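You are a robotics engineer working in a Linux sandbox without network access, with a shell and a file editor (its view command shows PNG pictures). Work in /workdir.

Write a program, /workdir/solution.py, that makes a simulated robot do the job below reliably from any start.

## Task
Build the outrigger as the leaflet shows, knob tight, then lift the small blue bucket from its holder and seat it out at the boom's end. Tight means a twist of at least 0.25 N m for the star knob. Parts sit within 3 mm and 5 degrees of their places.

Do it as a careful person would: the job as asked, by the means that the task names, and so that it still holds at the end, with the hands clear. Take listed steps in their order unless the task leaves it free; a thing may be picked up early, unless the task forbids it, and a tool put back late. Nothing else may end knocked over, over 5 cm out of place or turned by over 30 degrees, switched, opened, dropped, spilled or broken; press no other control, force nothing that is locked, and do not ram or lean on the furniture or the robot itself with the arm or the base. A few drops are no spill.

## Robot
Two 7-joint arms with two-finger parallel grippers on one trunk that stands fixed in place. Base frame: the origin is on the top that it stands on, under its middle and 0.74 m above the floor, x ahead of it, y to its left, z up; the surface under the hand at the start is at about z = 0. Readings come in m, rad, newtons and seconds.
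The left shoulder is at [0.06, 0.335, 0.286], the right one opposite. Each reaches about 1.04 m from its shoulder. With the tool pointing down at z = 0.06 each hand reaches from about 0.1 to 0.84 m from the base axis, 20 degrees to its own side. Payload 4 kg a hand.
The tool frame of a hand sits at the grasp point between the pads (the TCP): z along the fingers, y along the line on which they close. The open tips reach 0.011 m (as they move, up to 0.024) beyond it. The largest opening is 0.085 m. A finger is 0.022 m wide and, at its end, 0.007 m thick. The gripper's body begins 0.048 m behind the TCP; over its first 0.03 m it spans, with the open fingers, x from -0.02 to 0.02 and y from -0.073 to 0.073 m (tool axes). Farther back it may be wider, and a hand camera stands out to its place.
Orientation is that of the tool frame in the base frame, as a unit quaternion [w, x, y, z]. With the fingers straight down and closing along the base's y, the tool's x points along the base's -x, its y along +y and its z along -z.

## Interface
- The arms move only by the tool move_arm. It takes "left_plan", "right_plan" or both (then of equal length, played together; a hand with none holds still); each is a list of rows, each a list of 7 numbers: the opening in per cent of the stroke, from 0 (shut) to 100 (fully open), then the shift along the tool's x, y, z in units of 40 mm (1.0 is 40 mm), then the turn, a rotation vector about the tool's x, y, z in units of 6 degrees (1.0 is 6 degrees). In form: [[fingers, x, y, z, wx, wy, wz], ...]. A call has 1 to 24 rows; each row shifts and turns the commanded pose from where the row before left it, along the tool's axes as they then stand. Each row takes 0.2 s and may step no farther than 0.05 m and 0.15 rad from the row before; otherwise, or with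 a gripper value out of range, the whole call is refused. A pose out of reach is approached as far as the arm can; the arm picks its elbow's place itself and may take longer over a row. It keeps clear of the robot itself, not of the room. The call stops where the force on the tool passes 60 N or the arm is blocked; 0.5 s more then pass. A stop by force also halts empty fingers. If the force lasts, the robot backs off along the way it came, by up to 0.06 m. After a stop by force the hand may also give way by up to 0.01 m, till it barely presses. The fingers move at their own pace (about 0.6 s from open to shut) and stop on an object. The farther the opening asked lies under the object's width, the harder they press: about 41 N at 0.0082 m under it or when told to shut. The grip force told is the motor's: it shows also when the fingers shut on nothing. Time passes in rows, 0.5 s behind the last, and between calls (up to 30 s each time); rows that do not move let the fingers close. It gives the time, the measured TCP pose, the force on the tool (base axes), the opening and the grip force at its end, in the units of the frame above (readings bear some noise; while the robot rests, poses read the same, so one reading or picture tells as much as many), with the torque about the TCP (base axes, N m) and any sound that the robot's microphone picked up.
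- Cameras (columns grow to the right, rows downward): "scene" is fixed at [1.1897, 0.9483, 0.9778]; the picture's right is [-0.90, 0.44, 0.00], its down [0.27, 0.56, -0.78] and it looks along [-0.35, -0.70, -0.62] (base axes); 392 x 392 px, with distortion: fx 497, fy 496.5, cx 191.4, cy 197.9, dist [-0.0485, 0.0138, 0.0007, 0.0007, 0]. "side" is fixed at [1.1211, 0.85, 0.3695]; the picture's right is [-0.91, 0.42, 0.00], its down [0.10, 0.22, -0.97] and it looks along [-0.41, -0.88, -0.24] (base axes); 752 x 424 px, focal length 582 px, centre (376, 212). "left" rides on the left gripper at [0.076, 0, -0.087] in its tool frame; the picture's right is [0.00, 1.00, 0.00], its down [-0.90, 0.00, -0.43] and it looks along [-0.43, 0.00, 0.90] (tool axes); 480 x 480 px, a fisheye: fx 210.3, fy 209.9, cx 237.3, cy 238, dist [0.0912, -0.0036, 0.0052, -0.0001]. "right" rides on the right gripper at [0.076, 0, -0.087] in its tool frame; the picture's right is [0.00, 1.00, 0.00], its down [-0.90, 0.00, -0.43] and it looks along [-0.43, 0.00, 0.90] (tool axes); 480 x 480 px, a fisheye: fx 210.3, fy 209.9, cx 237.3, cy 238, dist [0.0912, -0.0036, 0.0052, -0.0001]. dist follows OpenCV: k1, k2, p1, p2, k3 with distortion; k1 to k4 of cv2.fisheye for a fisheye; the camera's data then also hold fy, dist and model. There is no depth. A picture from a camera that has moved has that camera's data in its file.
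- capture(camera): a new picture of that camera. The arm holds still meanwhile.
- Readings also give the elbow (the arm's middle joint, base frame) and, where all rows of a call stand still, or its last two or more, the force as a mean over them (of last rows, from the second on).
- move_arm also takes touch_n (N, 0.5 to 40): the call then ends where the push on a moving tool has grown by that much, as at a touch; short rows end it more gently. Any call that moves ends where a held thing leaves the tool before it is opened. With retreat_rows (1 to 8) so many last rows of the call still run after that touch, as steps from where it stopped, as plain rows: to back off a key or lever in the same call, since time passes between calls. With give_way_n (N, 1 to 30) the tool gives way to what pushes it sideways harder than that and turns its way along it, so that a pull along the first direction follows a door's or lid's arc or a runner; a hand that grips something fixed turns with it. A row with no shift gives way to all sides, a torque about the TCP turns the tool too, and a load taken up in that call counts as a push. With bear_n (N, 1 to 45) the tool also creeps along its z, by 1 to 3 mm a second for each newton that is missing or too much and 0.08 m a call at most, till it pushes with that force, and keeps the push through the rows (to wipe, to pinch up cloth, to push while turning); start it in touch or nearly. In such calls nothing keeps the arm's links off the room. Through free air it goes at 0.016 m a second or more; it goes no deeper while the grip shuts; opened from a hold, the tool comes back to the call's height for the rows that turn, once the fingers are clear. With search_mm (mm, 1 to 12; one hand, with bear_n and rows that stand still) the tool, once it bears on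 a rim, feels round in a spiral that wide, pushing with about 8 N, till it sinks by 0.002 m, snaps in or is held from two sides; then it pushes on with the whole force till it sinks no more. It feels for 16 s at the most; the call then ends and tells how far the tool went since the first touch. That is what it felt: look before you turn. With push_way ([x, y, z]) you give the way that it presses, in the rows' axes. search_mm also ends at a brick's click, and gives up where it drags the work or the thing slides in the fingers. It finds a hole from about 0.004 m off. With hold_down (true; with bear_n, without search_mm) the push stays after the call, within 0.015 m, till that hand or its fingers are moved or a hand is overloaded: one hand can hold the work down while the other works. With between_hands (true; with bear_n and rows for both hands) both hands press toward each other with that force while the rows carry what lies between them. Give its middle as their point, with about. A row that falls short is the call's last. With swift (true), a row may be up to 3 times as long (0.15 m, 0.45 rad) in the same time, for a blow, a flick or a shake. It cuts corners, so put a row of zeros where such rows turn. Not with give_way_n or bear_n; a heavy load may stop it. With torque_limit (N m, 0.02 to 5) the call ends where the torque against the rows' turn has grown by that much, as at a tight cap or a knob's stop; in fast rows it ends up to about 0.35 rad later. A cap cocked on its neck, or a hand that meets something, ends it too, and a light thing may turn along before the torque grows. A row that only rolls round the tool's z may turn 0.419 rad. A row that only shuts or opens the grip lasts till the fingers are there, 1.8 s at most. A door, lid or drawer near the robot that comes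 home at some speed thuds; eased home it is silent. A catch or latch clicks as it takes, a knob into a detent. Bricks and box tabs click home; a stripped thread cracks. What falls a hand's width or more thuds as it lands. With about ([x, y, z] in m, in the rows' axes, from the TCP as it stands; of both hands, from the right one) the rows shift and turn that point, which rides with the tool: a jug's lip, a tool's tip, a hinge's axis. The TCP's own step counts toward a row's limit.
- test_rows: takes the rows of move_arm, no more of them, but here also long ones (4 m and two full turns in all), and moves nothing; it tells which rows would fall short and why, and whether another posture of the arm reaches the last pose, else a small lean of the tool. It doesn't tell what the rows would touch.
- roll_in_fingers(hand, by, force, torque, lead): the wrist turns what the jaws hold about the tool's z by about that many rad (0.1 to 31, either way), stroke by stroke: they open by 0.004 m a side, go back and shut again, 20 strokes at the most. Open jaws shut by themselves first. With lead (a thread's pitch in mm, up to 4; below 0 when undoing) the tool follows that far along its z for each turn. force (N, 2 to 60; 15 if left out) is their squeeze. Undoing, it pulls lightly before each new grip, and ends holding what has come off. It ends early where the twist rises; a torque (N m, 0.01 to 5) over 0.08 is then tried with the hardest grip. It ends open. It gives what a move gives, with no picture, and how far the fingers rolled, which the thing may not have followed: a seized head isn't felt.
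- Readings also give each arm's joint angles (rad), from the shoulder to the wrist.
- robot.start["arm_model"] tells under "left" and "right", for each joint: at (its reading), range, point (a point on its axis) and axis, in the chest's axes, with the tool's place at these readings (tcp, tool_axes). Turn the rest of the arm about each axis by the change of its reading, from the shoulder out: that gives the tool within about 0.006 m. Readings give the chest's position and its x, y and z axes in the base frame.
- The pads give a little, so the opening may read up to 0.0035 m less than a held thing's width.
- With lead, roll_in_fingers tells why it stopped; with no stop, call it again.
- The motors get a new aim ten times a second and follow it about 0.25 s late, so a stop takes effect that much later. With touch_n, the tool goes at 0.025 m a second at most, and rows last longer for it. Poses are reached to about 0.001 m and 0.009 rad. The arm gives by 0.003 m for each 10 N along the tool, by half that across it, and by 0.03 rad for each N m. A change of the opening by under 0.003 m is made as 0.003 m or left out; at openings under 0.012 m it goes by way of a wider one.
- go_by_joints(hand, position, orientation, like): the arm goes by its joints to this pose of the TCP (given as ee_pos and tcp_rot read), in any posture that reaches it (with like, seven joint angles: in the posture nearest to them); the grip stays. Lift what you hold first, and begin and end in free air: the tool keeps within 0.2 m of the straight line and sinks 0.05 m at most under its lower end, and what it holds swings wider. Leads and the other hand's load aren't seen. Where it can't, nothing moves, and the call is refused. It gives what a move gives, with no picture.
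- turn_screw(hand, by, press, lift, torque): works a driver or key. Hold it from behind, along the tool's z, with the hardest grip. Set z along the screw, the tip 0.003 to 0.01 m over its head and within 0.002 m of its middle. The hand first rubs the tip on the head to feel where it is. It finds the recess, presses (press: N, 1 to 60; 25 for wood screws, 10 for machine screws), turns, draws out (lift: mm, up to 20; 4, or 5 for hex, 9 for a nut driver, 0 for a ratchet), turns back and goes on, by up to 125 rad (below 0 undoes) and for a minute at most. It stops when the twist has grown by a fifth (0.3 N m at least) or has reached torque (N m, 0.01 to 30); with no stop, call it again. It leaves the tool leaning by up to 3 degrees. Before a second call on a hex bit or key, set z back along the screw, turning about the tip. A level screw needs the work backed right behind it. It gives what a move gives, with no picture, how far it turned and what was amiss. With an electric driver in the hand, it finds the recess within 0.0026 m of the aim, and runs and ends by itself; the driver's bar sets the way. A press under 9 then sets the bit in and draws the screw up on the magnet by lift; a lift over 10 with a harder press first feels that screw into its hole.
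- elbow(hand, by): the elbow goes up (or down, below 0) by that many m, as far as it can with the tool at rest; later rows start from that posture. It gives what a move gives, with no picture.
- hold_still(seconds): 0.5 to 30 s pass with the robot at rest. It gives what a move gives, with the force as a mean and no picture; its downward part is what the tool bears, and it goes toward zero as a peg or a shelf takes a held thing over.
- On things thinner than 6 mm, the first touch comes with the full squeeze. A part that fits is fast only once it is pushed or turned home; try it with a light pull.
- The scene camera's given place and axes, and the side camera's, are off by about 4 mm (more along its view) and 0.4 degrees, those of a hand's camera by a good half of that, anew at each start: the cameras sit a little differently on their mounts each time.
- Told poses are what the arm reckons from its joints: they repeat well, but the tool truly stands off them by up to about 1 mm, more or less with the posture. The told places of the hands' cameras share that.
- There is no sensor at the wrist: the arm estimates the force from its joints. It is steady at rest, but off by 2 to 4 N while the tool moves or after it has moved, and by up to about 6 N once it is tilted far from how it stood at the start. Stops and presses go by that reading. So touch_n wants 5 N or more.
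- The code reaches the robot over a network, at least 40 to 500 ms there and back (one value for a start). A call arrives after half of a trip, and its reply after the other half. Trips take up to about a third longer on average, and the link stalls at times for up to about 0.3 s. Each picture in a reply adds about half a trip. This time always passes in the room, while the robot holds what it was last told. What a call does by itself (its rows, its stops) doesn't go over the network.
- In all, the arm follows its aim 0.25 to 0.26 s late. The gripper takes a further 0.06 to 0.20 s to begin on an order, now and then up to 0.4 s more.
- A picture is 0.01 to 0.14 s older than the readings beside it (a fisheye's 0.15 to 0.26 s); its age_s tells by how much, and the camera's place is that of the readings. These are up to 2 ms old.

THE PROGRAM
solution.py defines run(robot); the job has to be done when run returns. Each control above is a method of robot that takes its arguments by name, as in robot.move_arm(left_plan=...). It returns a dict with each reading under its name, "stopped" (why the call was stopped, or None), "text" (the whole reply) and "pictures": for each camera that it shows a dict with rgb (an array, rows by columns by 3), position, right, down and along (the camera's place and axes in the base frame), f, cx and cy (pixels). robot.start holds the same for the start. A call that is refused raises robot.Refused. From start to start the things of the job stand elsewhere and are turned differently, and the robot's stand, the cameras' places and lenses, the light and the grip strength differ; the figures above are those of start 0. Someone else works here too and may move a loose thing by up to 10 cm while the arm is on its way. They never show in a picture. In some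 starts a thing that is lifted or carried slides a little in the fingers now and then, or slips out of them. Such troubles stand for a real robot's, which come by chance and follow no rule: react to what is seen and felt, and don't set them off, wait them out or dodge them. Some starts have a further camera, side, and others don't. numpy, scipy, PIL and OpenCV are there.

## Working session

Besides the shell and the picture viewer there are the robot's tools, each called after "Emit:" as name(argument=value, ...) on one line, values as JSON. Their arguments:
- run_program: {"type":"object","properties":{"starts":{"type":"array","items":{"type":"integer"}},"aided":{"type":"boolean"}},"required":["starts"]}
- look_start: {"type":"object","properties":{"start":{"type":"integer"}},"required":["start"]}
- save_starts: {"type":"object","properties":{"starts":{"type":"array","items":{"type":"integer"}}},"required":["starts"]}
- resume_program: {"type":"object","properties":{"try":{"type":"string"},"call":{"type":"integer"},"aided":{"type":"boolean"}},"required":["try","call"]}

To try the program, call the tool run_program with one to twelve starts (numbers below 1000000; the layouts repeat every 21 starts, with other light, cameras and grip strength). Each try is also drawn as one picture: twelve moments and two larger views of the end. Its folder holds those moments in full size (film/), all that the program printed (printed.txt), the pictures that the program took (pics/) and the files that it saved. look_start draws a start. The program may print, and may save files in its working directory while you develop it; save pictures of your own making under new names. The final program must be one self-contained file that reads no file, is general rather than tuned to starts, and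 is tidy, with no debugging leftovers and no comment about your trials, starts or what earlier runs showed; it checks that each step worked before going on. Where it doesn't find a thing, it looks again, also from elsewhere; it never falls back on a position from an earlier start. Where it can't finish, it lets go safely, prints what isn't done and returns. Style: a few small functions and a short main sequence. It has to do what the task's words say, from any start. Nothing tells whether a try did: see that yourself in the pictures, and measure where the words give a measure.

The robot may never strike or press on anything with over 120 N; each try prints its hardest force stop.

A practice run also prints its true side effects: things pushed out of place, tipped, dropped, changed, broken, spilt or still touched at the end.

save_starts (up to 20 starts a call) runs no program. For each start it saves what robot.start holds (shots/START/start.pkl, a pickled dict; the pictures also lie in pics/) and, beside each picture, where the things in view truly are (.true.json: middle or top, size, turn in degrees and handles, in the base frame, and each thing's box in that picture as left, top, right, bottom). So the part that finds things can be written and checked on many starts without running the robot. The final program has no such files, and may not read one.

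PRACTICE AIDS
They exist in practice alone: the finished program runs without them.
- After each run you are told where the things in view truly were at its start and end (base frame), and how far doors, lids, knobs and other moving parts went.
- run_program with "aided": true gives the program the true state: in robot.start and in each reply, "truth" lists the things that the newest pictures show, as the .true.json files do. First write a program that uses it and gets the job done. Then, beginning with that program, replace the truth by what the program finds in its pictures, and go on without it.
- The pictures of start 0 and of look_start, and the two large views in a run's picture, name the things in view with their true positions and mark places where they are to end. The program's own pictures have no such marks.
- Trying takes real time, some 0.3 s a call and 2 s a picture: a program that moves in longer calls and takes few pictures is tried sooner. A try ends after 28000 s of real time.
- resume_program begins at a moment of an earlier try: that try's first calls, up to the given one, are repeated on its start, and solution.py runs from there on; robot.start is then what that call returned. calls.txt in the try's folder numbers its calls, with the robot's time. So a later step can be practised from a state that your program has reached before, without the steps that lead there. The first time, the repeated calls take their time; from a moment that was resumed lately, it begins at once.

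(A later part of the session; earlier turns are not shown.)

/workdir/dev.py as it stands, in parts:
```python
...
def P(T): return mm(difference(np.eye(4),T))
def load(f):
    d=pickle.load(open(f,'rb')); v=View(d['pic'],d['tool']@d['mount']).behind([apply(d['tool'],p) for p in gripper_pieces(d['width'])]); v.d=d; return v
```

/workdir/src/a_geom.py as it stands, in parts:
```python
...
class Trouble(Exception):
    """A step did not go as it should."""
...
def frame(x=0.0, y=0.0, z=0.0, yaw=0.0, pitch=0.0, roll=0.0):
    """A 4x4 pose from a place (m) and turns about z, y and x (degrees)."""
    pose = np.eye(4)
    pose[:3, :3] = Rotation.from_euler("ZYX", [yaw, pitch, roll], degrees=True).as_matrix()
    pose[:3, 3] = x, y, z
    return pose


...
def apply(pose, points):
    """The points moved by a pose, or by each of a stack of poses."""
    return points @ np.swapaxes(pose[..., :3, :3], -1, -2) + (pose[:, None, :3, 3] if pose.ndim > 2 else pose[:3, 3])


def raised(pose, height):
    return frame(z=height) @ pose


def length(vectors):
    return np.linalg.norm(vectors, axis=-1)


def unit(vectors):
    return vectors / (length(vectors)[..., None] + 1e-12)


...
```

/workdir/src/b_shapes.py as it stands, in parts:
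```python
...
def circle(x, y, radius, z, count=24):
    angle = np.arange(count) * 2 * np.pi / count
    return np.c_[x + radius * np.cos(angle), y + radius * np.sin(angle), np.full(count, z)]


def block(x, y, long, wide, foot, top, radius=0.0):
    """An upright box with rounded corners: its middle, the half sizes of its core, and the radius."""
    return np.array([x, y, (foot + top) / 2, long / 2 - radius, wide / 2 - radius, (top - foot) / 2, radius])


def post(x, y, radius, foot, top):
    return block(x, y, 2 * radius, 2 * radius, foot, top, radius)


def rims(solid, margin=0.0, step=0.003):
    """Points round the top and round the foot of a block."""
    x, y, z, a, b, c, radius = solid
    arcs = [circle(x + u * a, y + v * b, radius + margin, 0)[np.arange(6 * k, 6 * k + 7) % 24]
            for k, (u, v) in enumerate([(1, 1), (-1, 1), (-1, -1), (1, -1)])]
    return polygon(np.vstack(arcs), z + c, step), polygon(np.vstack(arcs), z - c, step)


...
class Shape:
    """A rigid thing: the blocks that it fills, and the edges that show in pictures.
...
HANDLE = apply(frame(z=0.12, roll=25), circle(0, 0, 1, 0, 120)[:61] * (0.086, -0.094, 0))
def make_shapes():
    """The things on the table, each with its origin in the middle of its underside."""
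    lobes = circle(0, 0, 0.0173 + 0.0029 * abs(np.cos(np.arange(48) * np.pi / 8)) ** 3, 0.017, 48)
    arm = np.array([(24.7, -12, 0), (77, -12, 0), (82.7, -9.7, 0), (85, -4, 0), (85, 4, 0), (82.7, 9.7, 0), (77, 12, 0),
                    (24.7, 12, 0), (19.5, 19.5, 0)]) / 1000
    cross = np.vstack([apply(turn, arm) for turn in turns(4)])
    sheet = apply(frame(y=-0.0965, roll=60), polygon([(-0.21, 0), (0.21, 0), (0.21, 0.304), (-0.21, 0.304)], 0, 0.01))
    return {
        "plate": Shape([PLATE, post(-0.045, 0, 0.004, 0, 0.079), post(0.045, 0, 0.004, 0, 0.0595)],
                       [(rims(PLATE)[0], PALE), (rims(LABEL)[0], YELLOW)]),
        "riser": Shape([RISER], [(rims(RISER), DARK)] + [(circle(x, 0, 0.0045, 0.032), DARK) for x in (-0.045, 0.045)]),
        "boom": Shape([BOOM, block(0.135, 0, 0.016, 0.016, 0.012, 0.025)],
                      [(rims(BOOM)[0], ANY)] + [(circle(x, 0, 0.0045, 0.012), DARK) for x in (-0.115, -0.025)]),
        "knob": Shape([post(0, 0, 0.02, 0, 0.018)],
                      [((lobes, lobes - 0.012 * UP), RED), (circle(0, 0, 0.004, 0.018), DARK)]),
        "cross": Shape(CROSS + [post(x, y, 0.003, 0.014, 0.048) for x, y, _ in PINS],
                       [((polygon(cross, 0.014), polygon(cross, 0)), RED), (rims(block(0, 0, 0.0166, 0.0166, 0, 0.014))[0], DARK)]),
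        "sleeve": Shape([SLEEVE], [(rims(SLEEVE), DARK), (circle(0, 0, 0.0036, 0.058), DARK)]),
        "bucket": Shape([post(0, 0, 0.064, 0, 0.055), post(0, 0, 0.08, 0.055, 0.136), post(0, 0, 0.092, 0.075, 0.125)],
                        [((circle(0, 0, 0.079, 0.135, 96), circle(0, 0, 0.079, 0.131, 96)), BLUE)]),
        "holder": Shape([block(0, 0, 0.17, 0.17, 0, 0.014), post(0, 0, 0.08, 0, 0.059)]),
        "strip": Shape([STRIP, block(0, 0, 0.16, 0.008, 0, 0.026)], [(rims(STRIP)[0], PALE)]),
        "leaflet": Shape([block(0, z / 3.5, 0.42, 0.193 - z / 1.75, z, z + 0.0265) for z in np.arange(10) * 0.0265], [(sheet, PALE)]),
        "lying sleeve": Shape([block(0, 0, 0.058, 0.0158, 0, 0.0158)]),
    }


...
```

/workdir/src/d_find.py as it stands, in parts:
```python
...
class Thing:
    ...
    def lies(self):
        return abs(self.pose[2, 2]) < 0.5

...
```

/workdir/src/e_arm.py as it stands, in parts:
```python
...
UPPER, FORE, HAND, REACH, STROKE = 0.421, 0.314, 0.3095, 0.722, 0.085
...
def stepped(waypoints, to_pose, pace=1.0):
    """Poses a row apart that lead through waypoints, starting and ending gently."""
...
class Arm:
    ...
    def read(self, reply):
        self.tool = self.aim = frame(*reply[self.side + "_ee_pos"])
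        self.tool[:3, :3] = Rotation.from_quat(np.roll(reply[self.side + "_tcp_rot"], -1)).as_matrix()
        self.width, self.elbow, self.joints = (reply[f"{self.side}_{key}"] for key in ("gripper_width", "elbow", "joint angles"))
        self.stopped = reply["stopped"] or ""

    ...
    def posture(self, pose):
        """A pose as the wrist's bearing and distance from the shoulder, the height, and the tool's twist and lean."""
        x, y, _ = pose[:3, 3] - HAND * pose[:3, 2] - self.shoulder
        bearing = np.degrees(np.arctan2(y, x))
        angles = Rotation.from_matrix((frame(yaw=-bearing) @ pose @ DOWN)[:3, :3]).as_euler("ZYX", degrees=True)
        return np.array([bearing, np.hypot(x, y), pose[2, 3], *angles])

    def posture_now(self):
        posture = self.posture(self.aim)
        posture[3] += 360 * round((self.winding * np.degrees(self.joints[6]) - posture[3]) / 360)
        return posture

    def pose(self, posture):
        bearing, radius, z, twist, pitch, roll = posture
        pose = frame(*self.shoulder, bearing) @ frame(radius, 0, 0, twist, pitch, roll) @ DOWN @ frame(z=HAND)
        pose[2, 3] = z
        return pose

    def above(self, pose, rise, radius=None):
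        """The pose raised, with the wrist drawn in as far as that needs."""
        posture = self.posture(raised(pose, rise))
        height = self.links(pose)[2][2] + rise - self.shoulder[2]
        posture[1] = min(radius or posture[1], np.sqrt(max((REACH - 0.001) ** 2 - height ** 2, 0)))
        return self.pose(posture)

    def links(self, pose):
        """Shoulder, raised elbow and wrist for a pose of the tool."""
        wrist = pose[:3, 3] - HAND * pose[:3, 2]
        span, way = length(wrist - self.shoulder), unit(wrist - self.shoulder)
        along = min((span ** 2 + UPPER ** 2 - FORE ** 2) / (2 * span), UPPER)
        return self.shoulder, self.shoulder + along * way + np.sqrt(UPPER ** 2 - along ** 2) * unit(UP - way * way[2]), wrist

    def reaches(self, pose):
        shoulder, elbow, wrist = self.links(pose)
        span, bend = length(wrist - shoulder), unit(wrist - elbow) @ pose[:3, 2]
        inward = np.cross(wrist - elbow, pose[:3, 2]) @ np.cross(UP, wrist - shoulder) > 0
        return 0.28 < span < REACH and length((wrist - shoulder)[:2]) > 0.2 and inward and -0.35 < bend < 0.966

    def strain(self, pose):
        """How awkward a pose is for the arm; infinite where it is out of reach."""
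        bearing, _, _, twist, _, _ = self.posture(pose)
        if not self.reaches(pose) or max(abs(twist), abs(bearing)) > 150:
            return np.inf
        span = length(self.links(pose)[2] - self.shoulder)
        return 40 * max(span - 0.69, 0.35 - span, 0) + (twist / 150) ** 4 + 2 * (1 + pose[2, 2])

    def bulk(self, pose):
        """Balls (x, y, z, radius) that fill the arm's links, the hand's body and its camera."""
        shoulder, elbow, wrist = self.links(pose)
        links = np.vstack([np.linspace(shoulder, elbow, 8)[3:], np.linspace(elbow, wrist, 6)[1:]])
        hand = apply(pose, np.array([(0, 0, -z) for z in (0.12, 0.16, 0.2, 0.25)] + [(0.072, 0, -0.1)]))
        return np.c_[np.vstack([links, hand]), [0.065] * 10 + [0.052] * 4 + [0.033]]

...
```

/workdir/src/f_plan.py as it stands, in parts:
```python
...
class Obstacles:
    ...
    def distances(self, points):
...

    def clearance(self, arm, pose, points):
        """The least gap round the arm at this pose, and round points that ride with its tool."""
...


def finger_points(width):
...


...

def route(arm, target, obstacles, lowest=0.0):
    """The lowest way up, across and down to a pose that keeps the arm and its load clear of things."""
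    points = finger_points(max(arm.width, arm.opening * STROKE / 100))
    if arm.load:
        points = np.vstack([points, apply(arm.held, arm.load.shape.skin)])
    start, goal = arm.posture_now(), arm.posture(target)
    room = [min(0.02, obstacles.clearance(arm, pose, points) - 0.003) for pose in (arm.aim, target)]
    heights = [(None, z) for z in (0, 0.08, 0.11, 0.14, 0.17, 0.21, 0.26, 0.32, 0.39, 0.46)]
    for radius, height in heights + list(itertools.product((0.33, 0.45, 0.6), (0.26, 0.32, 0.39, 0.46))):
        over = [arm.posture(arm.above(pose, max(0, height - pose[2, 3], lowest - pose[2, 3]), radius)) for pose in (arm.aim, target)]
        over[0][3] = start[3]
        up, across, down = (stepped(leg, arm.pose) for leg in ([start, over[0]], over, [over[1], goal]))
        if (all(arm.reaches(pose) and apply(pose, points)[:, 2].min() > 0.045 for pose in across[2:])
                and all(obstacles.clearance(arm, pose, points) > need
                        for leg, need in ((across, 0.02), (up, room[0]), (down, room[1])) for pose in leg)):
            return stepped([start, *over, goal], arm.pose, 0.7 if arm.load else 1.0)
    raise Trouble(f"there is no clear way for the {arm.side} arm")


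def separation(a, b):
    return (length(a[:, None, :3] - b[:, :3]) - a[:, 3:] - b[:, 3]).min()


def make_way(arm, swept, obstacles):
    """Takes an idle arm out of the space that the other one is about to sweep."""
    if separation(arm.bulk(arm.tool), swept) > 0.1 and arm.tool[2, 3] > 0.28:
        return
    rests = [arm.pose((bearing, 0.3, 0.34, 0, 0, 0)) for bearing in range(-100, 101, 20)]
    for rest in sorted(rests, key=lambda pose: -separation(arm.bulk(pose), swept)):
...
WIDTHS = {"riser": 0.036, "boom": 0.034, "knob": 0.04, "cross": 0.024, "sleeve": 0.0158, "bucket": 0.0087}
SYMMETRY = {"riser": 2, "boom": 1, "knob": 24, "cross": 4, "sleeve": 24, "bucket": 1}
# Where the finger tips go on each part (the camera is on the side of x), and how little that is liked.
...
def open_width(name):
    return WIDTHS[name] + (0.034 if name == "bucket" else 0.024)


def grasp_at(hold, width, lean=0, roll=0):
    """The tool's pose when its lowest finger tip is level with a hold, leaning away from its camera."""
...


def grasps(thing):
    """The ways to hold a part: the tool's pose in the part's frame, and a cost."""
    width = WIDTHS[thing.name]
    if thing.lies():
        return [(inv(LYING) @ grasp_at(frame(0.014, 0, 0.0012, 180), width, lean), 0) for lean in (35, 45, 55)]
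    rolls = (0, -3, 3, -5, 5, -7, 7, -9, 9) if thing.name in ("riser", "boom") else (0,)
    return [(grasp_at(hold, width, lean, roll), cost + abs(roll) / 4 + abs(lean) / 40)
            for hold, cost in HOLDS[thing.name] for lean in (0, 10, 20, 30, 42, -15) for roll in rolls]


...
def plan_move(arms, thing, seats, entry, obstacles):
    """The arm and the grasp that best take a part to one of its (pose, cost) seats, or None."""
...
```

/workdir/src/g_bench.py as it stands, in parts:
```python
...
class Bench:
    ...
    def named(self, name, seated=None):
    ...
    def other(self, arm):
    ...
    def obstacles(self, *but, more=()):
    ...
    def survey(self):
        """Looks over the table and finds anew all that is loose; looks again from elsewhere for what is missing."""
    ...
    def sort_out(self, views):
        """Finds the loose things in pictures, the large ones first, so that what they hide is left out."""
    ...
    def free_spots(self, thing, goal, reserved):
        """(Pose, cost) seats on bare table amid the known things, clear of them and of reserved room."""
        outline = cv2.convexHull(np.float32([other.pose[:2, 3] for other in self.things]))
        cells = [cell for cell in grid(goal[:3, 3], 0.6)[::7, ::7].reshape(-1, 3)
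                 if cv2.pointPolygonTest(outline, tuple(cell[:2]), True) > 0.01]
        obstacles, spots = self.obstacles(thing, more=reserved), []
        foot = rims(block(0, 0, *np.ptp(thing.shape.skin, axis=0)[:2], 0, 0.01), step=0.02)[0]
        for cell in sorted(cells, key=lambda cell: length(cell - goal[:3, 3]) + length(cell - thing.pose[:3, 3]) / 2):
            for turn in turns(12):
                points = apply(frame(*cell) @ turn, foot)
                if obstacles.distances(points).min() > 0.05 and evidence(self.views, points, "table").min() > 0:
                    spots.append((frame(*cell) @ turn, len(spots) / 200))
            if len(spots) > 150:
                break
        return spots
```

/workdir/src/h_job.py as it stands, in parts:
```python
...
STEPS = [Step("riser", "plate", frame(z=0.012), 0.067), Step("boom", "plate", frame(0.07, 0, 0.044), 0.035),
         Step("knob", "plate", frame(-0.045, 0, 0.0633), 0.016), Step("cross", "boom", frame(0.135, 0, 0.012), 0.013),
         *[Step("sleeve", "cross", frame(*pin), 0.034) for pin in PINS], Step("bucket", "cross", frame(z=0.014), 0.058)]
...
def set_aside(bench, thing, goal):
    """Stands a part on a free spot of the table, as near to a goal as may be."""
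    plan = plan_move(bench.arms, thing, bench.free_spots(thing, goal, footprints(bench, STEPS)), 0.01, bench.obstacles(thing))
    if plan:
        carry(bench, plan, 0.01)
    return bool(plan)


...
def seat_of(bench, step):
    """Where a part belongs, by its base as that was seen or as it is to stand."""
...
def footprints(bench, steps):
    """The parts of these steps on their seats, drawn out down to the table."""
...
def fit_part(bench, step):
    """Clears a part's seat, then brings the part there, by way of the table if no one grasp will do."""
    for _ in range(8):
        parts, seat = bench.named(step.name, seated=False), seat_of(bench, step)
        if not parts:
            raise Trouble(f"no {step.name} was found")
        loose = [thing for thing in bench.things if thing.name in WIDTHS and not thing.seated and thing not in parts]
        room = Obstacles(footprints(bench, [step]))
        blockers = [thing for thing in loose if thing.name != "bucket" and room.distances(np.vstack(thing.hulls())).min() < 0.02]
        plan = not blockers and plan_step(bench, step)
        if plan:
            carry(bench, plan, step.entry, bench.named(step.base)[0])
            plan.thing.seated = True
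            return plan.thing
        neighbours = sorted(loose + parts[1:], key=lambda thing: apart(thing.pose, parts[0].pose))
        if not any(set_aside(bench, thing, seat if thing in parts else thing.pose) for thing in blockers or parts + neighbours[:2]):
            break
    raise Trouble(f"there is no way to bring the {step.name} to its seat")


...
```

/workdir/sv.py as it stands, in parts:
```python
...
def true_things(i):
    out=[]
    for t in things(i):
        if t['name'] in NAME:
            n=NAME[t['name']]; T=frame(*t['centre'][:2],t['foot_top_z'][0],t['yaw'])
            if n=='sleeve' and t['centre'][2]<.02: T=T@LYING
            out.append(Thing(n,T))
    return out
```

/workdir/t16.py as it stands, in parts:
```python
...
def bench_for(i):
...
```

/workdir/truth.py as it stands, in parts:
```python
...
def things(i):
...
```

View /workdir/v/a.png

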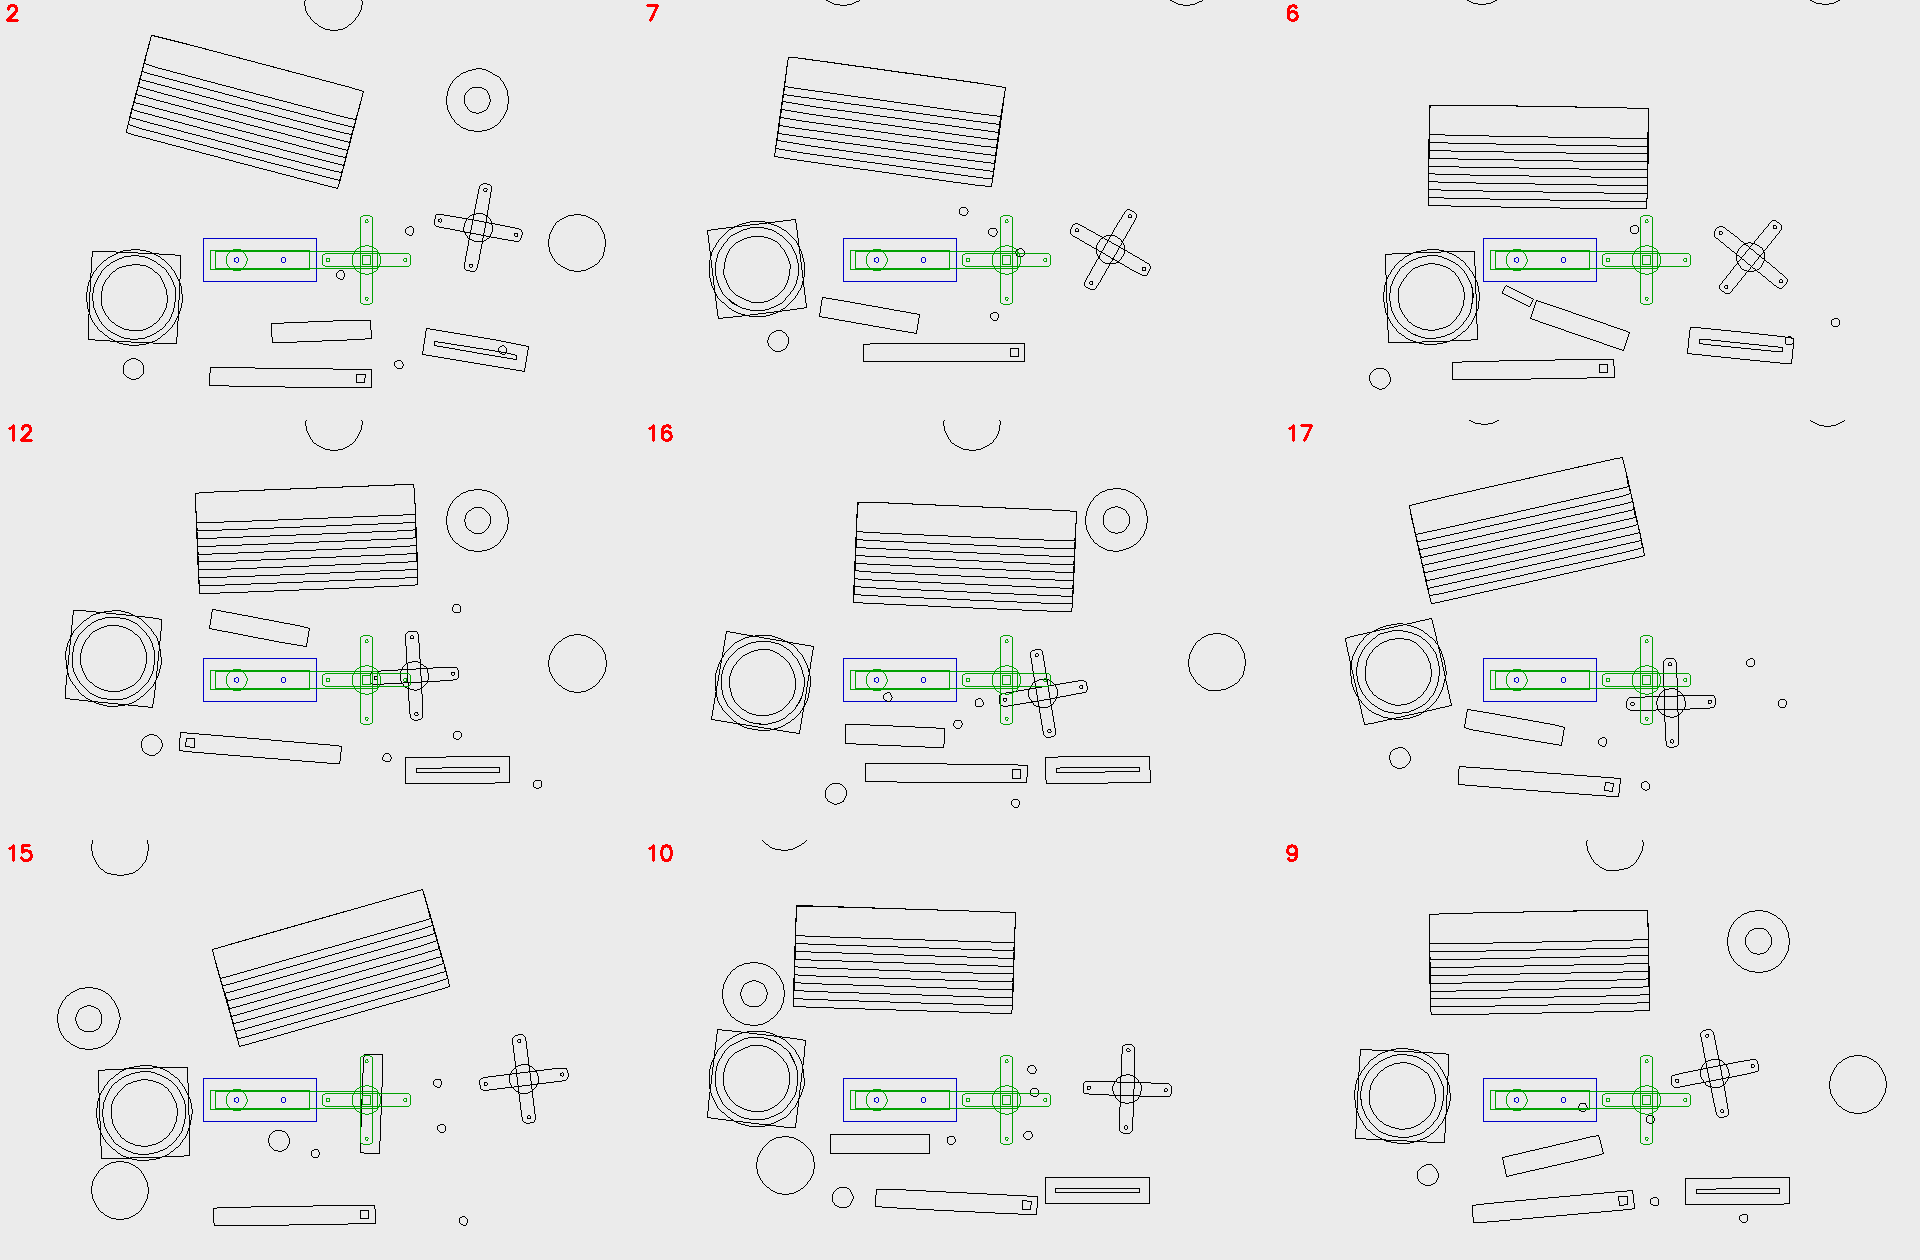

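```bash
cd /workdir && python3 - <<'E'
s=open('src/b_shapes.py').read()
s=s.replace('''Shape([post(0, 0, 0.064, 0, 0.055), post(0, 0, 0.08, 0.055, 0.136), post(0, 0, 0.092, 0.075, 0.125)],''','''Shape([post(0, 0, 0.064, 0, 0.05), post(0, 0, 0.071, 0.05, 0.095), post(0, 0, 0.08, 0.095, 0.136)]
                        + [post(x, y, 0.007, z - 0.006, z + 0.006) for x, y, z in HANDLE[::6]],''')
open('src/b_shapes.py','w').write(s)
s=open('src/e_arm.py').read()
s=s.replace("for z in (0.12, 0.16, 0.2, 0.25)]","for z in (0.125, 0.155, 0.185, 0.22, 0.26)]").replace("[0.052] * 4 + [0.033]","[0.044] * 5 + [0.033]")
open('src/e_arm.py','w').write(s)
s=open('src/g_bench.py').read()
s=s.replace("np.float32([other.pose[:2, 3] for other in self.things])","np.float32([other.pose[:2, 3] for other in self.things] + [arm.shoulder[:2] for arm in self.arms])")
s=s.replace("        foot = rims(block(0, 0, *np.ptp(thing.shape.skin, axis=0)[:2], 0, 0.01), step=0.02)[0]\n","        foot = np.unique((thing.shape.skin * (100, 100, 0)).round(), axis=0) / 100\n")
s=s.replace("obstacles.distances(points).min() > 0.05","obstacles.distances(points).min() > 0.04")
open('src/g_bench.py','w').write(s)
s=open('src/h_job.py').read()
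s=s.replace('''    plan = plan_move(bench.arms, thing, bench.free_spots(thing, goal, footprints(bench, STEPS)), 0.01, bench.obstacles(thing))''','''    earlier = itertools.takewhile(lambda step: step.name != thing.name, STEPS)
    plan = plan_move(bench.arms, thing, bench.free_spots(thing, goal, footprints(bench, earlier)), 0.01, bench.obstacles(thing))''')
open('src/h_job.py','w').write(s)
E
python3 t16.py 2 7 6 12 > /tmp/a.txt 2>&1 & python3 t16.py 16 17 15 > /tmp/b.txt 2>&1; wait; cat /tmp/a.txt /tmp/b.txt | grep -v Warn | cut -c1-420; python3 -c "
from sv import *
for i in (16,6,9,1,8,18):
  print(i,[(t['centre'],t['tilt'],t['yaw'],t['size']) for t in things(i) if 'sleeve' in t['name'] and t['centre'][2]!=.029])"
```

```text
  a=plan.arm; g=plan.grasp; tilt=np.degrees(np.arccos(-plan.pick[2,2])); sp=[length(a.links(p)[2]-a.shoulder) for p in(plan.pick,plan.place)]
2 rise:l c0.0 t0 h0.13 | slee>TABLE:l c0.0 t0 h0.11 | boom:l c0.1 t0 h0.13 | buck>TABLE:r c0.1 t9 h0.26 | knob:r c1.0 t20 h0.14 | cros:r c0.0 t0 h0.12 | slee:l c0.0 tnan h0.21 | slee:r c0.0 t0 h0.19 | slee:r c0.0 t0 h0.21 | slee:l c0.7 t15 h0.19 | buck:r c0.2 t8 h0.32 (10s)
7 rise:r c0.1 t0 h0.13 | slee>TABLE:l c0.0 t0 h0.11 | boom:r c2.8 t16 r5 h0.13 | knob:r c2.0 t0 h0.17 | slee>TABLE:l c0.0 t0 h0.11 | cros:l c0.0 t0 h0.12 | slee:r c0.0 t0 h0.19 | slee:r c0.0 t0 h0.19 | slee:l c0.3 t10 h0.19 | slee:r c2.6 t10 h0.21 | buck:r c0.3 t9 h0.32 (8s)
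6 rise:r c0.4 t10 h0.13 | boom:r c3.7 t9 r9 h0.21 | knob:r c0.7 t20 h0.21 | slee>TABLE:l c0.0 t0 h0.11 | cros:l c0.0 t0 h0.12 | slee:r c0.0 t0 h0.19 | slee:l c0.3 t10 h0.19 | slee:l c0.3 t10 h0.19 | buck>TABLE:r c0.3 t9 h0.32 | buck>TABLE:r c0.1 t8 h0.21 | buck>TABLE:r c0.1 t8 h0.21 | buck>TABLE:r c0.1 t8 h0.21 | buck>TABLE:r c0.1 t8 h0.21 | buck>TABLE:r c0.1 t8 h0.21 | buck>TABLE:r c0.1 t8 h0.21 | buck>TABLE:r c0.1 
12 rise:l c0.0 t0 h0.13 | cros>TABLE:r c0.0 t0 h0.08 | boom:r c0.3 t0 h0.14 | knob:r c0.3 t10 h0.13 | cros:r c0.0 t0 h0.14 | slee:r c0.0 t0 h0.21 | slee:l c0.0 t0 h0.19 | slee:r c0.0 t0 h0.21 | slee:r c0.9 t20 h0.19 | buck:r c0.2 t9 h0.32 (8s)
  a=plan.arm; g=plan.grasp; tilt=np.degrees(np.arccos(-plan.pick[2,2])); sp=[length(a.links(p)[2]-a.shoulder) for p in(plan.pick,plan.place)]
16 slee>TABLE:r c0.0 t0 h0.14 | rise:l c0.0 t0 h0.14 | cros>TABLE:r c0.0 t0 h0.11 | slee>TABLE:r c0.0 t0 h0.11 | boom:l c0.1 t0 h0.13 | knob:r c0.7 t20 h0.13 | cros:r c0.0 tnan h0.14 | slee:l c0.0 t0 h0.21 | slee:r c0.0 t0 h0.19 | slee:l c0.0 t0 h0.19 | slee:r c0.0 t0 h0.19 | buck:r c0.2 t9 h0.32 (10s)
17 rise:r c0.3 t0 h0.14 | cros>TABLE:l c0.0 t0 h0.08 | boom:r c3.6 t16 r5 h0.13 | knob:r c0.3 t10 h0.13 | cros:l c0.0 t0 h0.12 | slee:l c0.0 t0 h0.19 | slee:r c0.3 t10 h0.19 | slee:l c0.3 t10 h0.19 | slee:r c1.3 t30 h0.19 | buck:r c0.4 t8 h0.32 (7s)
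15 rise:l c0.2 t0 h0.13 | boom:r c1.0 t0 h0.13 | knob:l c0.2 t0 h0.13 | cros:r c0.9 t20 h0.12 | slee:r c0.0 t0 h0.19 | slee:r c0.0 t0 h0.21 | slee:r c0.0 t0 h0.19 | slee:r c0.0 t0 h0.21 | buck:l c1.2 t8 NOROUTE (6s)
16 [([0.551, -0.075, 0.041], 0, 133.0, [0.016, 0.015, 0.058])]
6 [([0.676, -0.262, 0.008], 90, 63.0, [0.016, 0.015, 0.058]), ([0.762, 0.26, 0.039], 0, -37.0, [0.016, 0.015, 0.058])]
9 [([0.464, -0.014, 0.041], 0, -16.0, [0.016, 0.015, 0.058])]
1 [([0.49, -0.075, 0.041], 0, 132.0, [0.016, 0.015, 0.058])]
8 [([0.292, -0.641, 0.041], 0, 92.0, [0.016, 0.015, 0.058])]
18 [([0.597, -0.207, 0.041], 0, -93.0, [0.016, 0.015, 0.058])]
```

```bash
cd /workdir && cat > t18.py <<'E'
from t16 import *
b=bench_for(2); k=b.named('knob')[0]; ob=b.obstacles(k,*b.named('boom')); pts=finger_points(open_width('knob'))
for a in b.arms:
  for lean in (20,30,42,50,-15,-25):
    g=grasp_at(frame(z=.004),.04,lean); row=[]
    for yaw in range(0,360,10):
        T=frame(*k.pose[:3,3],135+yaw)@g
        if a.strain(T)<9 and a.strain(raised(T,.02))<9:
            balls=a.bulk(T)
            row.append(f"{yaw}:{ob.distances(apply(T,pts)).min()*1000:.0f}/{(ob.distances(balls[:,:3])-balls[:,3]).min()*1000:.0f}")
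    print(a.side,lean,row)
F,S=survey(6); b=bench_for(6); b.things=[b.plate]; b.sort_out(S)
for t in b.things: print(t.name,P(inv(b.plate.pose)@t.pose).round())
t=[t for t in b.named('sleeve') if t.lies()][0]; ob=b.obstacles(t,*b.named('boom'),*b.named('riser'),more=[Thing(s.name,seat_of(b,s)) for s in STEPS[:4]]); pts=finger_points(open_width('sleeve'))
for a in b.arms:
  for g,c in grasps(t):
    for asp in [np.eye(4), inv(LYING) @ frame(yaw=180) @ LYING]:
        T=t.pose@asp@g; balls=a.bulk(T)
        print(a.side,a.posture(T),a.strain(T),ob.distances(apply(T,pts)).min(),(ob.distances(balls[:,:3])-balls[:,3]).min(),(balls@(0,0,1,-1)).min())
E
python3 t18.py
```

```text
left 20 []
left 30 []
left 42 ['170:0/31', '180:0/27', '190:0/17', '200:0/3', '210:0/-11', '220:0/-26', '230:0/-37']
left 50 ['160:12/44', '170:2/37', '180:0/30', '210:0/-12', '220:0/-31', '230:0/-44']
left -15 []
left -25 []
right 20 ['210:0/-3', '220:0/-11', '230:0/-19', '240:0/-25', '250:0/-30', '260:0/-33', '270:0/-34']
right 30 ['190:0/-5', '200:0/5', '210:0/-6', '220:0/-18', '230:0/-29', '240:0/-40', '250:0/-44', '260:0/-44', '270:0/-44', '280:0/-44', '290:0/-44']
right 42 ['190:0/2', '200:0/3', '210:0/-11', '220:0/-26', '260:0/-44', '270:0/-44', '280:0/-44', '290:0/-44', '300:0/-44']
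right 50 ['180:0/-30', '190:0/-1', '200:0/6', '210:0/-12', '270:0/-44', '280:0/-44', '290:0/-44', '300:0/-44']
right -15 []
right -25 ['20:0/3', '30:0/-5', '90:0/-44', '100:0/-43']Traceback (most recent call last):
  File "/workdir/t18.py", line 12, in <module>
    F,S=survey(6); b=bench_for(6); b.things=[b.plate]; b.sort_out(S)
                                                       ~~~~~~~~~~^^^
  File "/workdir/src/g_bench.py", line 81, in sort_out
    self.things += find(views, name, centre, 0.62, self.things + self.fixtures, count) if count else []
                   ~~~~^^^^^^^^^^^^^^^^^^^^^^^^^^^^^^^^^^^^^^^^^^^^^^^^^^^^^^^^^^^^^^^
  File "/workdir/src/d_find.py", line 96, in find
    for pose, score in likely_places(views, look, centre, span, 4 + 2 * count if name != "leaflet" else 16):
                       ~~~~~~~~~~~~~^^^^^^^^^^^^^^^^^^^^^^^^^^^^^^^^^^^^^^^^^^^^^^^^^^^^^^^^^^^^^^^^^^^^^^^
  File "/workdir/src/d_find.py", line 78, in likely_places
    best[length(cells - cells[cell]) < max(0.018, SHAPES[name].radius / 5)] = -1
    ~~~~^^^^^^^^^^^^^^^^^^^^^^^^^^^^^^^^^^^^^^^^^^^^^^^^^^^^^^^^^^^^^^^^^^^
IndexError: boolean index did not match indexed array along axis 1; size of axis is 1 but size of corresponding boolean axis is 311
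```

```bash
cd /workdir && python3 - <<'E'
s=open('src/b_shapes.py').read()
s=s.replace('''post(0, 0, 0.08, 0, 0.059)]),''','''post(0, 0, 0.07, 0, 0.059)]
                        + [post(x, y, 0.008, 0, 0.059) for radius in (0.078, 0.093) for x, y, _ in circle(0, 0, radius, 0, 8)[1::2]]),''')
open('src/b_shapes.py','w').write(s)
s=open('src/f_plan.py').read()
a=s.index('def route('); b=s.index('def separation')
s=s[:a]+'''def route(arm, target, obstacles, lowest=0.0):
    """The lowest way up, across and down to a pose that keeps the arm and its load clear of things.

    Where no plain sweep will do, it takes a detour, which may start and end in a tight place."""
    points = finger_points(max(arm.width, arm.opening * STROKE / 100))
    if arm.load:
        points = np.vstack([points, apply(arm.held, arm.load.shape.skin)])
    ends, start, goal = (arm.aim, target), arm.posture_now(), arm.posture(target)
    rooms = [min(0.02, max(obstacles.clearance(arm, end, points) - 0.003, -1e-6)) for end in ends]

    def passes(pose, tight):
        need = min([0.02] + [room + length((pose - end)[:2, 3]) / 10 for room, end in zip(rooms, ends) if tight])
        return arm.reaches(pose) and apply(pose, points)[:, 2].min() > 0.045 and obstacles.clearance(arm, pose, points) > need

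    for detour, height in itertools.product((False, True), (0, 0.08, 0.11, 0.14, 0.17, 0.21, 0.26, 0.29, 0.32, 0.36, 0.41, 0.46)):
        first, last = (arm.posture(arm.above(end, max(0, max(height, lowest) - end[2, 3]))) for end in ends)
        first[3] = start[3]
        if all(obstacles.clearance(arm, pose, points) > room
               for leg, room in zip(([start, first], [last, goal]), rooms) for pose in stepped(leg, arm.pose)):
            for share, radius in itertools.product((0.5, 0.25, 0.75), (0.55, 0.48, 0.62, 0.41, 0.33)) if detour else [(0.5, None)]:
                via = first + share * (last - first)
                via[1] = radius or via[1]
                if all(passes(pose, detour) for pose in stepped([first, via, last], arm.pose)[1:]):
                    return stepped([start, first, via, last, goal], arm.pose, 0.4 if detour else 0.7 if arm.load else 1.0)
    raise Trouble(f"there is no clear way for the {arm.side} arm")


'''+s[b:]
s=s.replace('"knob": 24','"knob": 36').replace('"sleeve": 24','"sleeve": 36').replace("(0, 10, 20, 30, 42, -15)","(0, 10, 20, 30, 40, 50, -15)").replace("else 0.024)","else 0.018)")
open('src/f_plan.py','w').write(s)
s=open('src/e_arm.py').read()
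s=s.replace("def above(self, pose, rise, radius=None):","def above(self, pose, rise):").replace("min(radius or posture[1], np","min(posture[1], np")
open('src/e_arm.py','w').write(s)
s=open('src/h_job.py').read()
s=s.replace('''if thing.name in WIDTHS and not thing.seated and thing not in parts]''','''if thing.name in list(WIDTHS)[:-1] and not thing.seated and thing not in parts]''').replace('''if thing.name != "bucket" and room''','if room')
open('src/h_job.py','w').write(s)
E
sed -i 's/^dev.carry=fake_carry; dev.evidence=.*/EV=dev.evidence; dev.carry=fake_carry; dev.evidence=lambda v,p,c: EV(v,p,c) if v else np.ones(len(p))/; s/np.arccos(-plan.pick\[2,2\])/np.arccos(min(1,-plan.pick[2,2]))/' t16.py
cat > t18.py <<'E'
from t16 import *
F,S=survey(6); b=bench_for(6); b.things=[b.plate]; b.sort_out(S)
for t in b.things: print(t.name,P(inv(b.plate.pose)@t.pose).round(),end='; ')
t=[t for t in b.named('sleeve') if t.lies()][0]; ob=b.obstacles(t,*b.named('boom'),*b.named('riser'),more=[Thing(s.name,seat_of(b,s)) for s in STEPS[:4]]); pts=finger_points(open_width('sleeve'))
print()
for a in b.arms:
  for g,c in grasps(t):
    for asp in [np.eye(4), inv(LYING) @ frame(yaw=180) @ LYING]:
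        T=t.pose@asp@g; balls=a.bulk(T)
        print(a.side,a.posture(T),a.strain(T),np.round([ob.distances(apply(T,pts)).min(),(ob.distances(balls[:,:3])-balls[:,3]).min(),(balls@(0,0,1,-1)).min()],3)*1000)
b=bench_for(3); t=b.named('boom')[0]; a=b.arms[1]; seat=seat_of(b,STEPS[1])
for x in (-.03,.03):
 for yaw in (0,180):
  for roll in (-9,-7,-5,5,7,9):
    g=grasp_at(frame(x,0,.0015,yaw),.034,0,roll); T=t.pose@g
    if length(a.links(T)[2]-a.shoulder)<.74: print(x,yaw,roll,round(length(a.links(T)[2]-a.shoulder),3),a.strain(T),a.strain(raised(T,.02)),a.strain(seat@g),a.posture(seat@g)[3])
E
python3 t18.py; python3 t16.py 2 15 10
```

```text
plate [-0.  0.  0.  0. -0.  0.]; leaflet [ -1. 197.   3.   0.  -0.  -1.]; bucket [-208.  -72.   16.    0.   -0.   16.]; holder [-208.  -72.    2.    0.   -0.   16.]; strip [ 387. -165.    1.    0.   -0.   -6.]; cross [406.   4.   2.   0.  -0. -39.]; knob [-307. -229.    1.    0.   -0.  -55.]; boom [ -12. -211.    1.    0.   -0.    1.]; riser [  78. -127.    1.    0.   -0.  -19.]; sleeve [183.  57.   2.   0.  -0. -90.]; sleeve [-55. -97.   9. -49.  80.  49.]; sleeve [ 480. -156.   12.    0.   -0.  -90.]; sleeve [ 569. -121.    2.    0.   -0.  -90.]; 
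left [-48.72   0.66   0.03  21.35 -35.     0.  ] 0.36217230930456185 [ 0. 13. 86.]
left [ -40.72    1.05    0.03 -166.65  -35.     -0.  ] inf [ 4.  3. 86.]
left [-50.17   0.62   0.03  22.8  -45.     0.  ] 0.5864014083115144 [ 0. -2. 70.]
left [ -40.19    1.09    0.03 -167.17  -45.     -0.  ] inf [ 0.  5. 71.]
left [-51.54   0.59   0.02  24.17 -55.     0.  ] inf [  0. -46.  52.]
left [ -39.78    1.12    0.02 -167.58  -55.     -0.  ] inf [ 0.  8. 52.]
right [ 20.15   0.47   0.03 -47.52 -35.     0.  ] 0.3718331670936525 [ 0. 13. 86.]
right [ -1.67   0.79   0.03 154.31 -35.    -0.  ] inf [  4. -47.  86.]
right [ 24.33   0.44   0.03 -51.7  -45.     0.  ] inf [ 0.  3. 70.]
right [ -2.97   0.83   0.03 155.6  -45.    -0.  ] inf [  0. -60.  71.]
right [ 28.25   0.42   0.02 -55.62 -55.     0.  ] inf [  0. -46.  52.]
right [ -3.96   0.87   0.02 156.59 -55.    -0.  ] inf [  0. -65.  52.]
-0.03 0 5 0.724 inf inf 0.07090707927850941 75.22264712511537
-0.03 0 7 0.713 1.1006802096372164 1.1669302424925492 0.07914781288026784 75.49579043471277
-0.03 0 9 0.702 0.6650481860823796 0.7314533709428448 0.08977978684326893 75.75808391316215
-0.03 180 -9 0.702 0.5803357837825829 0.6467409686430481 0.2579550602337848 -104.24191608683786
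-0.03 180 -7 0.713 1.01731752268555 1.0835675555408828 0.2505759066517096 -104.5042095652872
-0.03 180 -5 0.724 inf inf 0.24573160005150282 -104.7773528748846
0.03 0 5 0.719 1.3114222823325759 1.377519137229609 0.05445056343049424 69.76331189501545
0.03 0 7 0.708 0.8687629796313341 0.9354784695664748 0.0627404892963151 70.12314147318344
0.03 0 9 0.697 0.42933976907710364 0.4962265968528132 0.07342639854613599 70.4693942415715
0.03 180 -9 0.697 0.4017645104096028 0.46865133818531235 0.30901430964095566 -109.53060575842848
0.03 180 -7 0.708 0.8416262612086686 0.9083417511438093 0.30289080717925676 -109.87685852681652
0.03 180 -5 0.719 1.2847121685144804 1.3508090234115135 0.2993637352156881 -110.23668810498455
2 rise:l c0.0 t0 h0.13 | slee>TABLE:l c0.0 t0 h0.11 | boom:l c0.3 t0 h0.13 | knob:l c4.2 t50 NOROUTE | cros:r c0.0 t0 h0.12 | slee:l c0.0 t0 NOROUTE | slee:l c0.0 t0 NOROUTE | slee:r c0.0 t0 h0.21 | slee:l c0.7 t15 NOROUTE | buck:r c0.2 t9 h0.29 (11s)
15 rise:l c0.2 t0 h0.13 | boom:r c1.2 t0 h0.13 | knob:l c0.0 t0 h0.13 | cros:r c0.9 t20 h0.12 | slee:r c0.0 t0 h0.19 | slee:r c0.0 t0 h0.19 | slee:r c0.0 t0 h0.19 | slee:r c0.0 t0 h0.21 | buck:l c1.2 t8 h0.28 (12s)
10 rise:l c0.7 t0 h0.14 | boom:r c1.3 t15 h0.13 | knob:l c0.8 t20 h0.13 | slee>TABLE:r c0.7 t0 h0.11 | cros:r c0.2 t0 h0.12 | slee:r c0.0 t0 h0.19 | slee:r c0.1 t0 h0.19 | slee:r c0.2 t0 h0.19 | slee:l c0.3 t10 h0.19 | buck:r c2.8 t9 h0.29 (12s)
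```

```bash
cd /workdir && python3 - <<'E'
s=open('src/e_arm.py').read()
a=s.index('    def reaches(self'); b=s.index('    def bulk(self')
s=s[:a]+'''    def reaches(self, pose):
        shoulder, elbow, wrist = self.links(pose)
        bend = unit(wrist - elbow) @ pose[:3, 2]
        return 0.28 < length(wrist - shoulder) < REACH and length((wrist - shoulder)[:2]) > 0.2 and bend > -0.35

    def strain(self, pose):
        """How awkward a pose is for the arm: stretched, folded, twisted, leaning or with a straight wrist."""
        bearing, _, _, twist, _, _ = self.posture(pose)
        if not self.reaches(pose) or max(abs(twist), abs(bearing)) > 150:
            return np.inf
        shoulder, elbow, wrist = self.links(pose)
        span, bend = length(wrist - shoulder), np.cross(unit(wrist - elbow), pose[:3, 2]) @ unit(np.cross(UP, wrist - shoulder))
        return 40 * max(span - 0.69, 0.35 - span, 0) + (twist / 150) ** 4 + 2 * (1 + pose[2, 2]) + 8 * max(0.3 - bend, 0)

'''+s[b:]
open('src/e_arm.py','w').write(s)
s=open('src/f_plan.py').read()
s=s.replace("for lean in (35, 45, 55)]","for lean in (0, 35, 45, 55)]").replace("abs(roll) / 4","abs(roll) / 2.5")
open('src/f_plan.py','w').write(s)
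s=open('src/g_bench.py').read()
s=s.replace('''        return spots
''','''        return spots + [(spot @ LYING, cost + 6) for spot, cost in spots if thing.lies()]
''')
open('src/g_bench.py','w').write(s)
E
sed -i "s/if n=='sleeve' and t\['centre'\]\[2\]<.02: T=T@LYING/if n=='sleeve' and t['centre'][2]<.02: T=T@frame(yaw=90)@LYING/" sv.py
python3 t16.py 0 1 2 3 4 5 6 7 8 9 10 > /tmp/a.txt 2>&1 & python3 t16.py 11 12 13 14 15 16 17 18 19 20 > /tmp/b.txt 2>&1; wait; cat /tmp/a.txt /tmp/b.txt | sed 's/ h0\.[0-9]*//g; s/ c0\.[0-9] t0//g; s/ | / /g'
```

```text
0 rise:r c1.2 t0 boom:r c1.6 t0 knob:r c0.3 t10 cros:l slee:l slee:l c0.3 t10 slee:l c1.1 t20 slee:r c1.4 t30 buck:r c0.3 t9 (7s)
1 slee>TABLE:r rise:r boom:l knob:r c0.7 t20 cros:r slee:r slee:r slee:l slee:r c0.7 t15 buck:r c0.2 t9 (11s)
2 rise:l slee>TABLE:l boom:l knob:l c4.2 t50 NOROUTE cros:r slee:l NOROUTE slee:l NOROUTE slee:r slee:l c0.7 t15 NOROUTE buck:r c0.2 t9 (11s)
3 rise:r boom:r c5.7 t12 r7 knob:r c0.6 t10 slee>TABLE:l cros:l slee:l slee:l c0.3 t10 slee:l c0.3 t10 slee:r c0.3 t10 buck:r c0.2 t9 (8s)
4 rise:l boom:r knob:r cros:r slee:r slee:r slee:l slee:l buck:r c0.2 t9 (9s)
5 rise:l boom:r knob:r c0.5 t15 cros:l slee:r slee:r slee:r slee:l c1.5 t30 buck:l c0.6 t13 (8s)
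/workdir/src/f_plan.py:124: UserWarning: Gimbal lock detected. Setting third angle to zero since it is not possible to uniquely determine all angles.
  costs = [(cost + max(arm.strain(pose), arm.strain(raised(pose, rise))), pose) for pose, cost in poses]
6 rise:r c0.4 t10 boom:r c5.4 t9 r9 knob:r c0.7 t20 slee>TABLE:l cros:l slee:r slee:l c0.3 t10 slee:l c0.3 t10 FAIL there is no way to bring the sleeve to its seat (8s)
7 rise:r slee>TABLE:l boom:r c3.8 t16 r5 knob:r c2.0 t0 slee>TABLE:l cros:l slee:l slee:r slee:l c0.3 t10 slee:r c2.6 t10 buck:r c0.3 t9 (12s)
8 slee>TABLE:r rise:r boom:r knob:r cros:r slee:r slee:r slee:r c0.3 t10 slee:r c0.7 t10 buck:r c0.3 t9 (8s)
9 slee>TABLE:r rise:l slee>TABLE:l boom:l knob:r c0.4 t10 cros:r slee:r slee:l slee:r slee:l buck:r c0.2 t9 (12s)
10 rise:l boom:r c1.3 t15 knob:l c0.8 t20 slee>TABLE:r cros:r slee:r slee:r slee:r slee:l c0.3 t10 buck:r c2.8 t9 (10s)
11 rise:l slee>TABLE:r boom:l knob:r c1.3 t20 cros:r slee:r slee:r slee:r slee:r c0.3 t10 buck:r c0.2 t9 (10s)
12 rise:l cros>TABLE:r boom:r knob:r c0.3 t10 cros:r slee:r slee:r slee:r slee:r c0.9 t20 buck:r c0.2 t9 (11s)
13 rise:r c1.3 t0 boom:r c5.6 t17 r7 knob:r slee>TABLE:l cros:l slee:r slee:r slee:r c0.3 t10 slee:r c0.6 t10 buck:r c0.1 t8 (9s)
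14 rise:l boom:l knob:r c0.7 t20 cros:r slee:r slee:l slee:r slee:r c0.3 t10 buck:r c0.2 t9 (9s)
15 rise:l boom:r c1.2 t0 knob:l cros:r c0.9 t20 slee:r slee:r slee:r slee:r buck:l c1.2 t8 (11s)
16 slee>TABLE:r rise:l cros>TABLE:r slee>TABLE:r boom:l knob:l c0.7 t20 cros:r slee:r slee:r slee:l slee:l buck:r c0.2 t9 (14s)
17 rise:r cros>TABLE:l boom:r c4.6 t16 r5 knob:r c0.3 t10 cros:l slee:l slee:r c0.3 t10 slee:r c0.3 t10 slee:r c1.3 t30 buck:r c0.4 t8 (11s)
18 slee>TABLE:r rise:r slee>TABLE:l boom:r c6.0 t17 r9 knob:r c0.3 t10 cros:l slee:l slee:r slee:l c0.3 t10 slee:l c0.7 t20 buck:r c0.3 t8 (10s)
19 rise:l boom:l knob:r c0.3 t10 cros:r slee:r c0.3 t10 slee:l c0.5 t15 slee:r c0.7 t15 slee:r c1.1 t0 buck:r c0.2 t9 (10s)
20 rise:r boom:r c7.0 t9 r9 knob:r c0.3 t10 slee>TABLE:l cros:l slee:l slee:r c0.3 t10 slee:l c0.3 t10 slee:l buck:r c0.4 t9 (10s)
```

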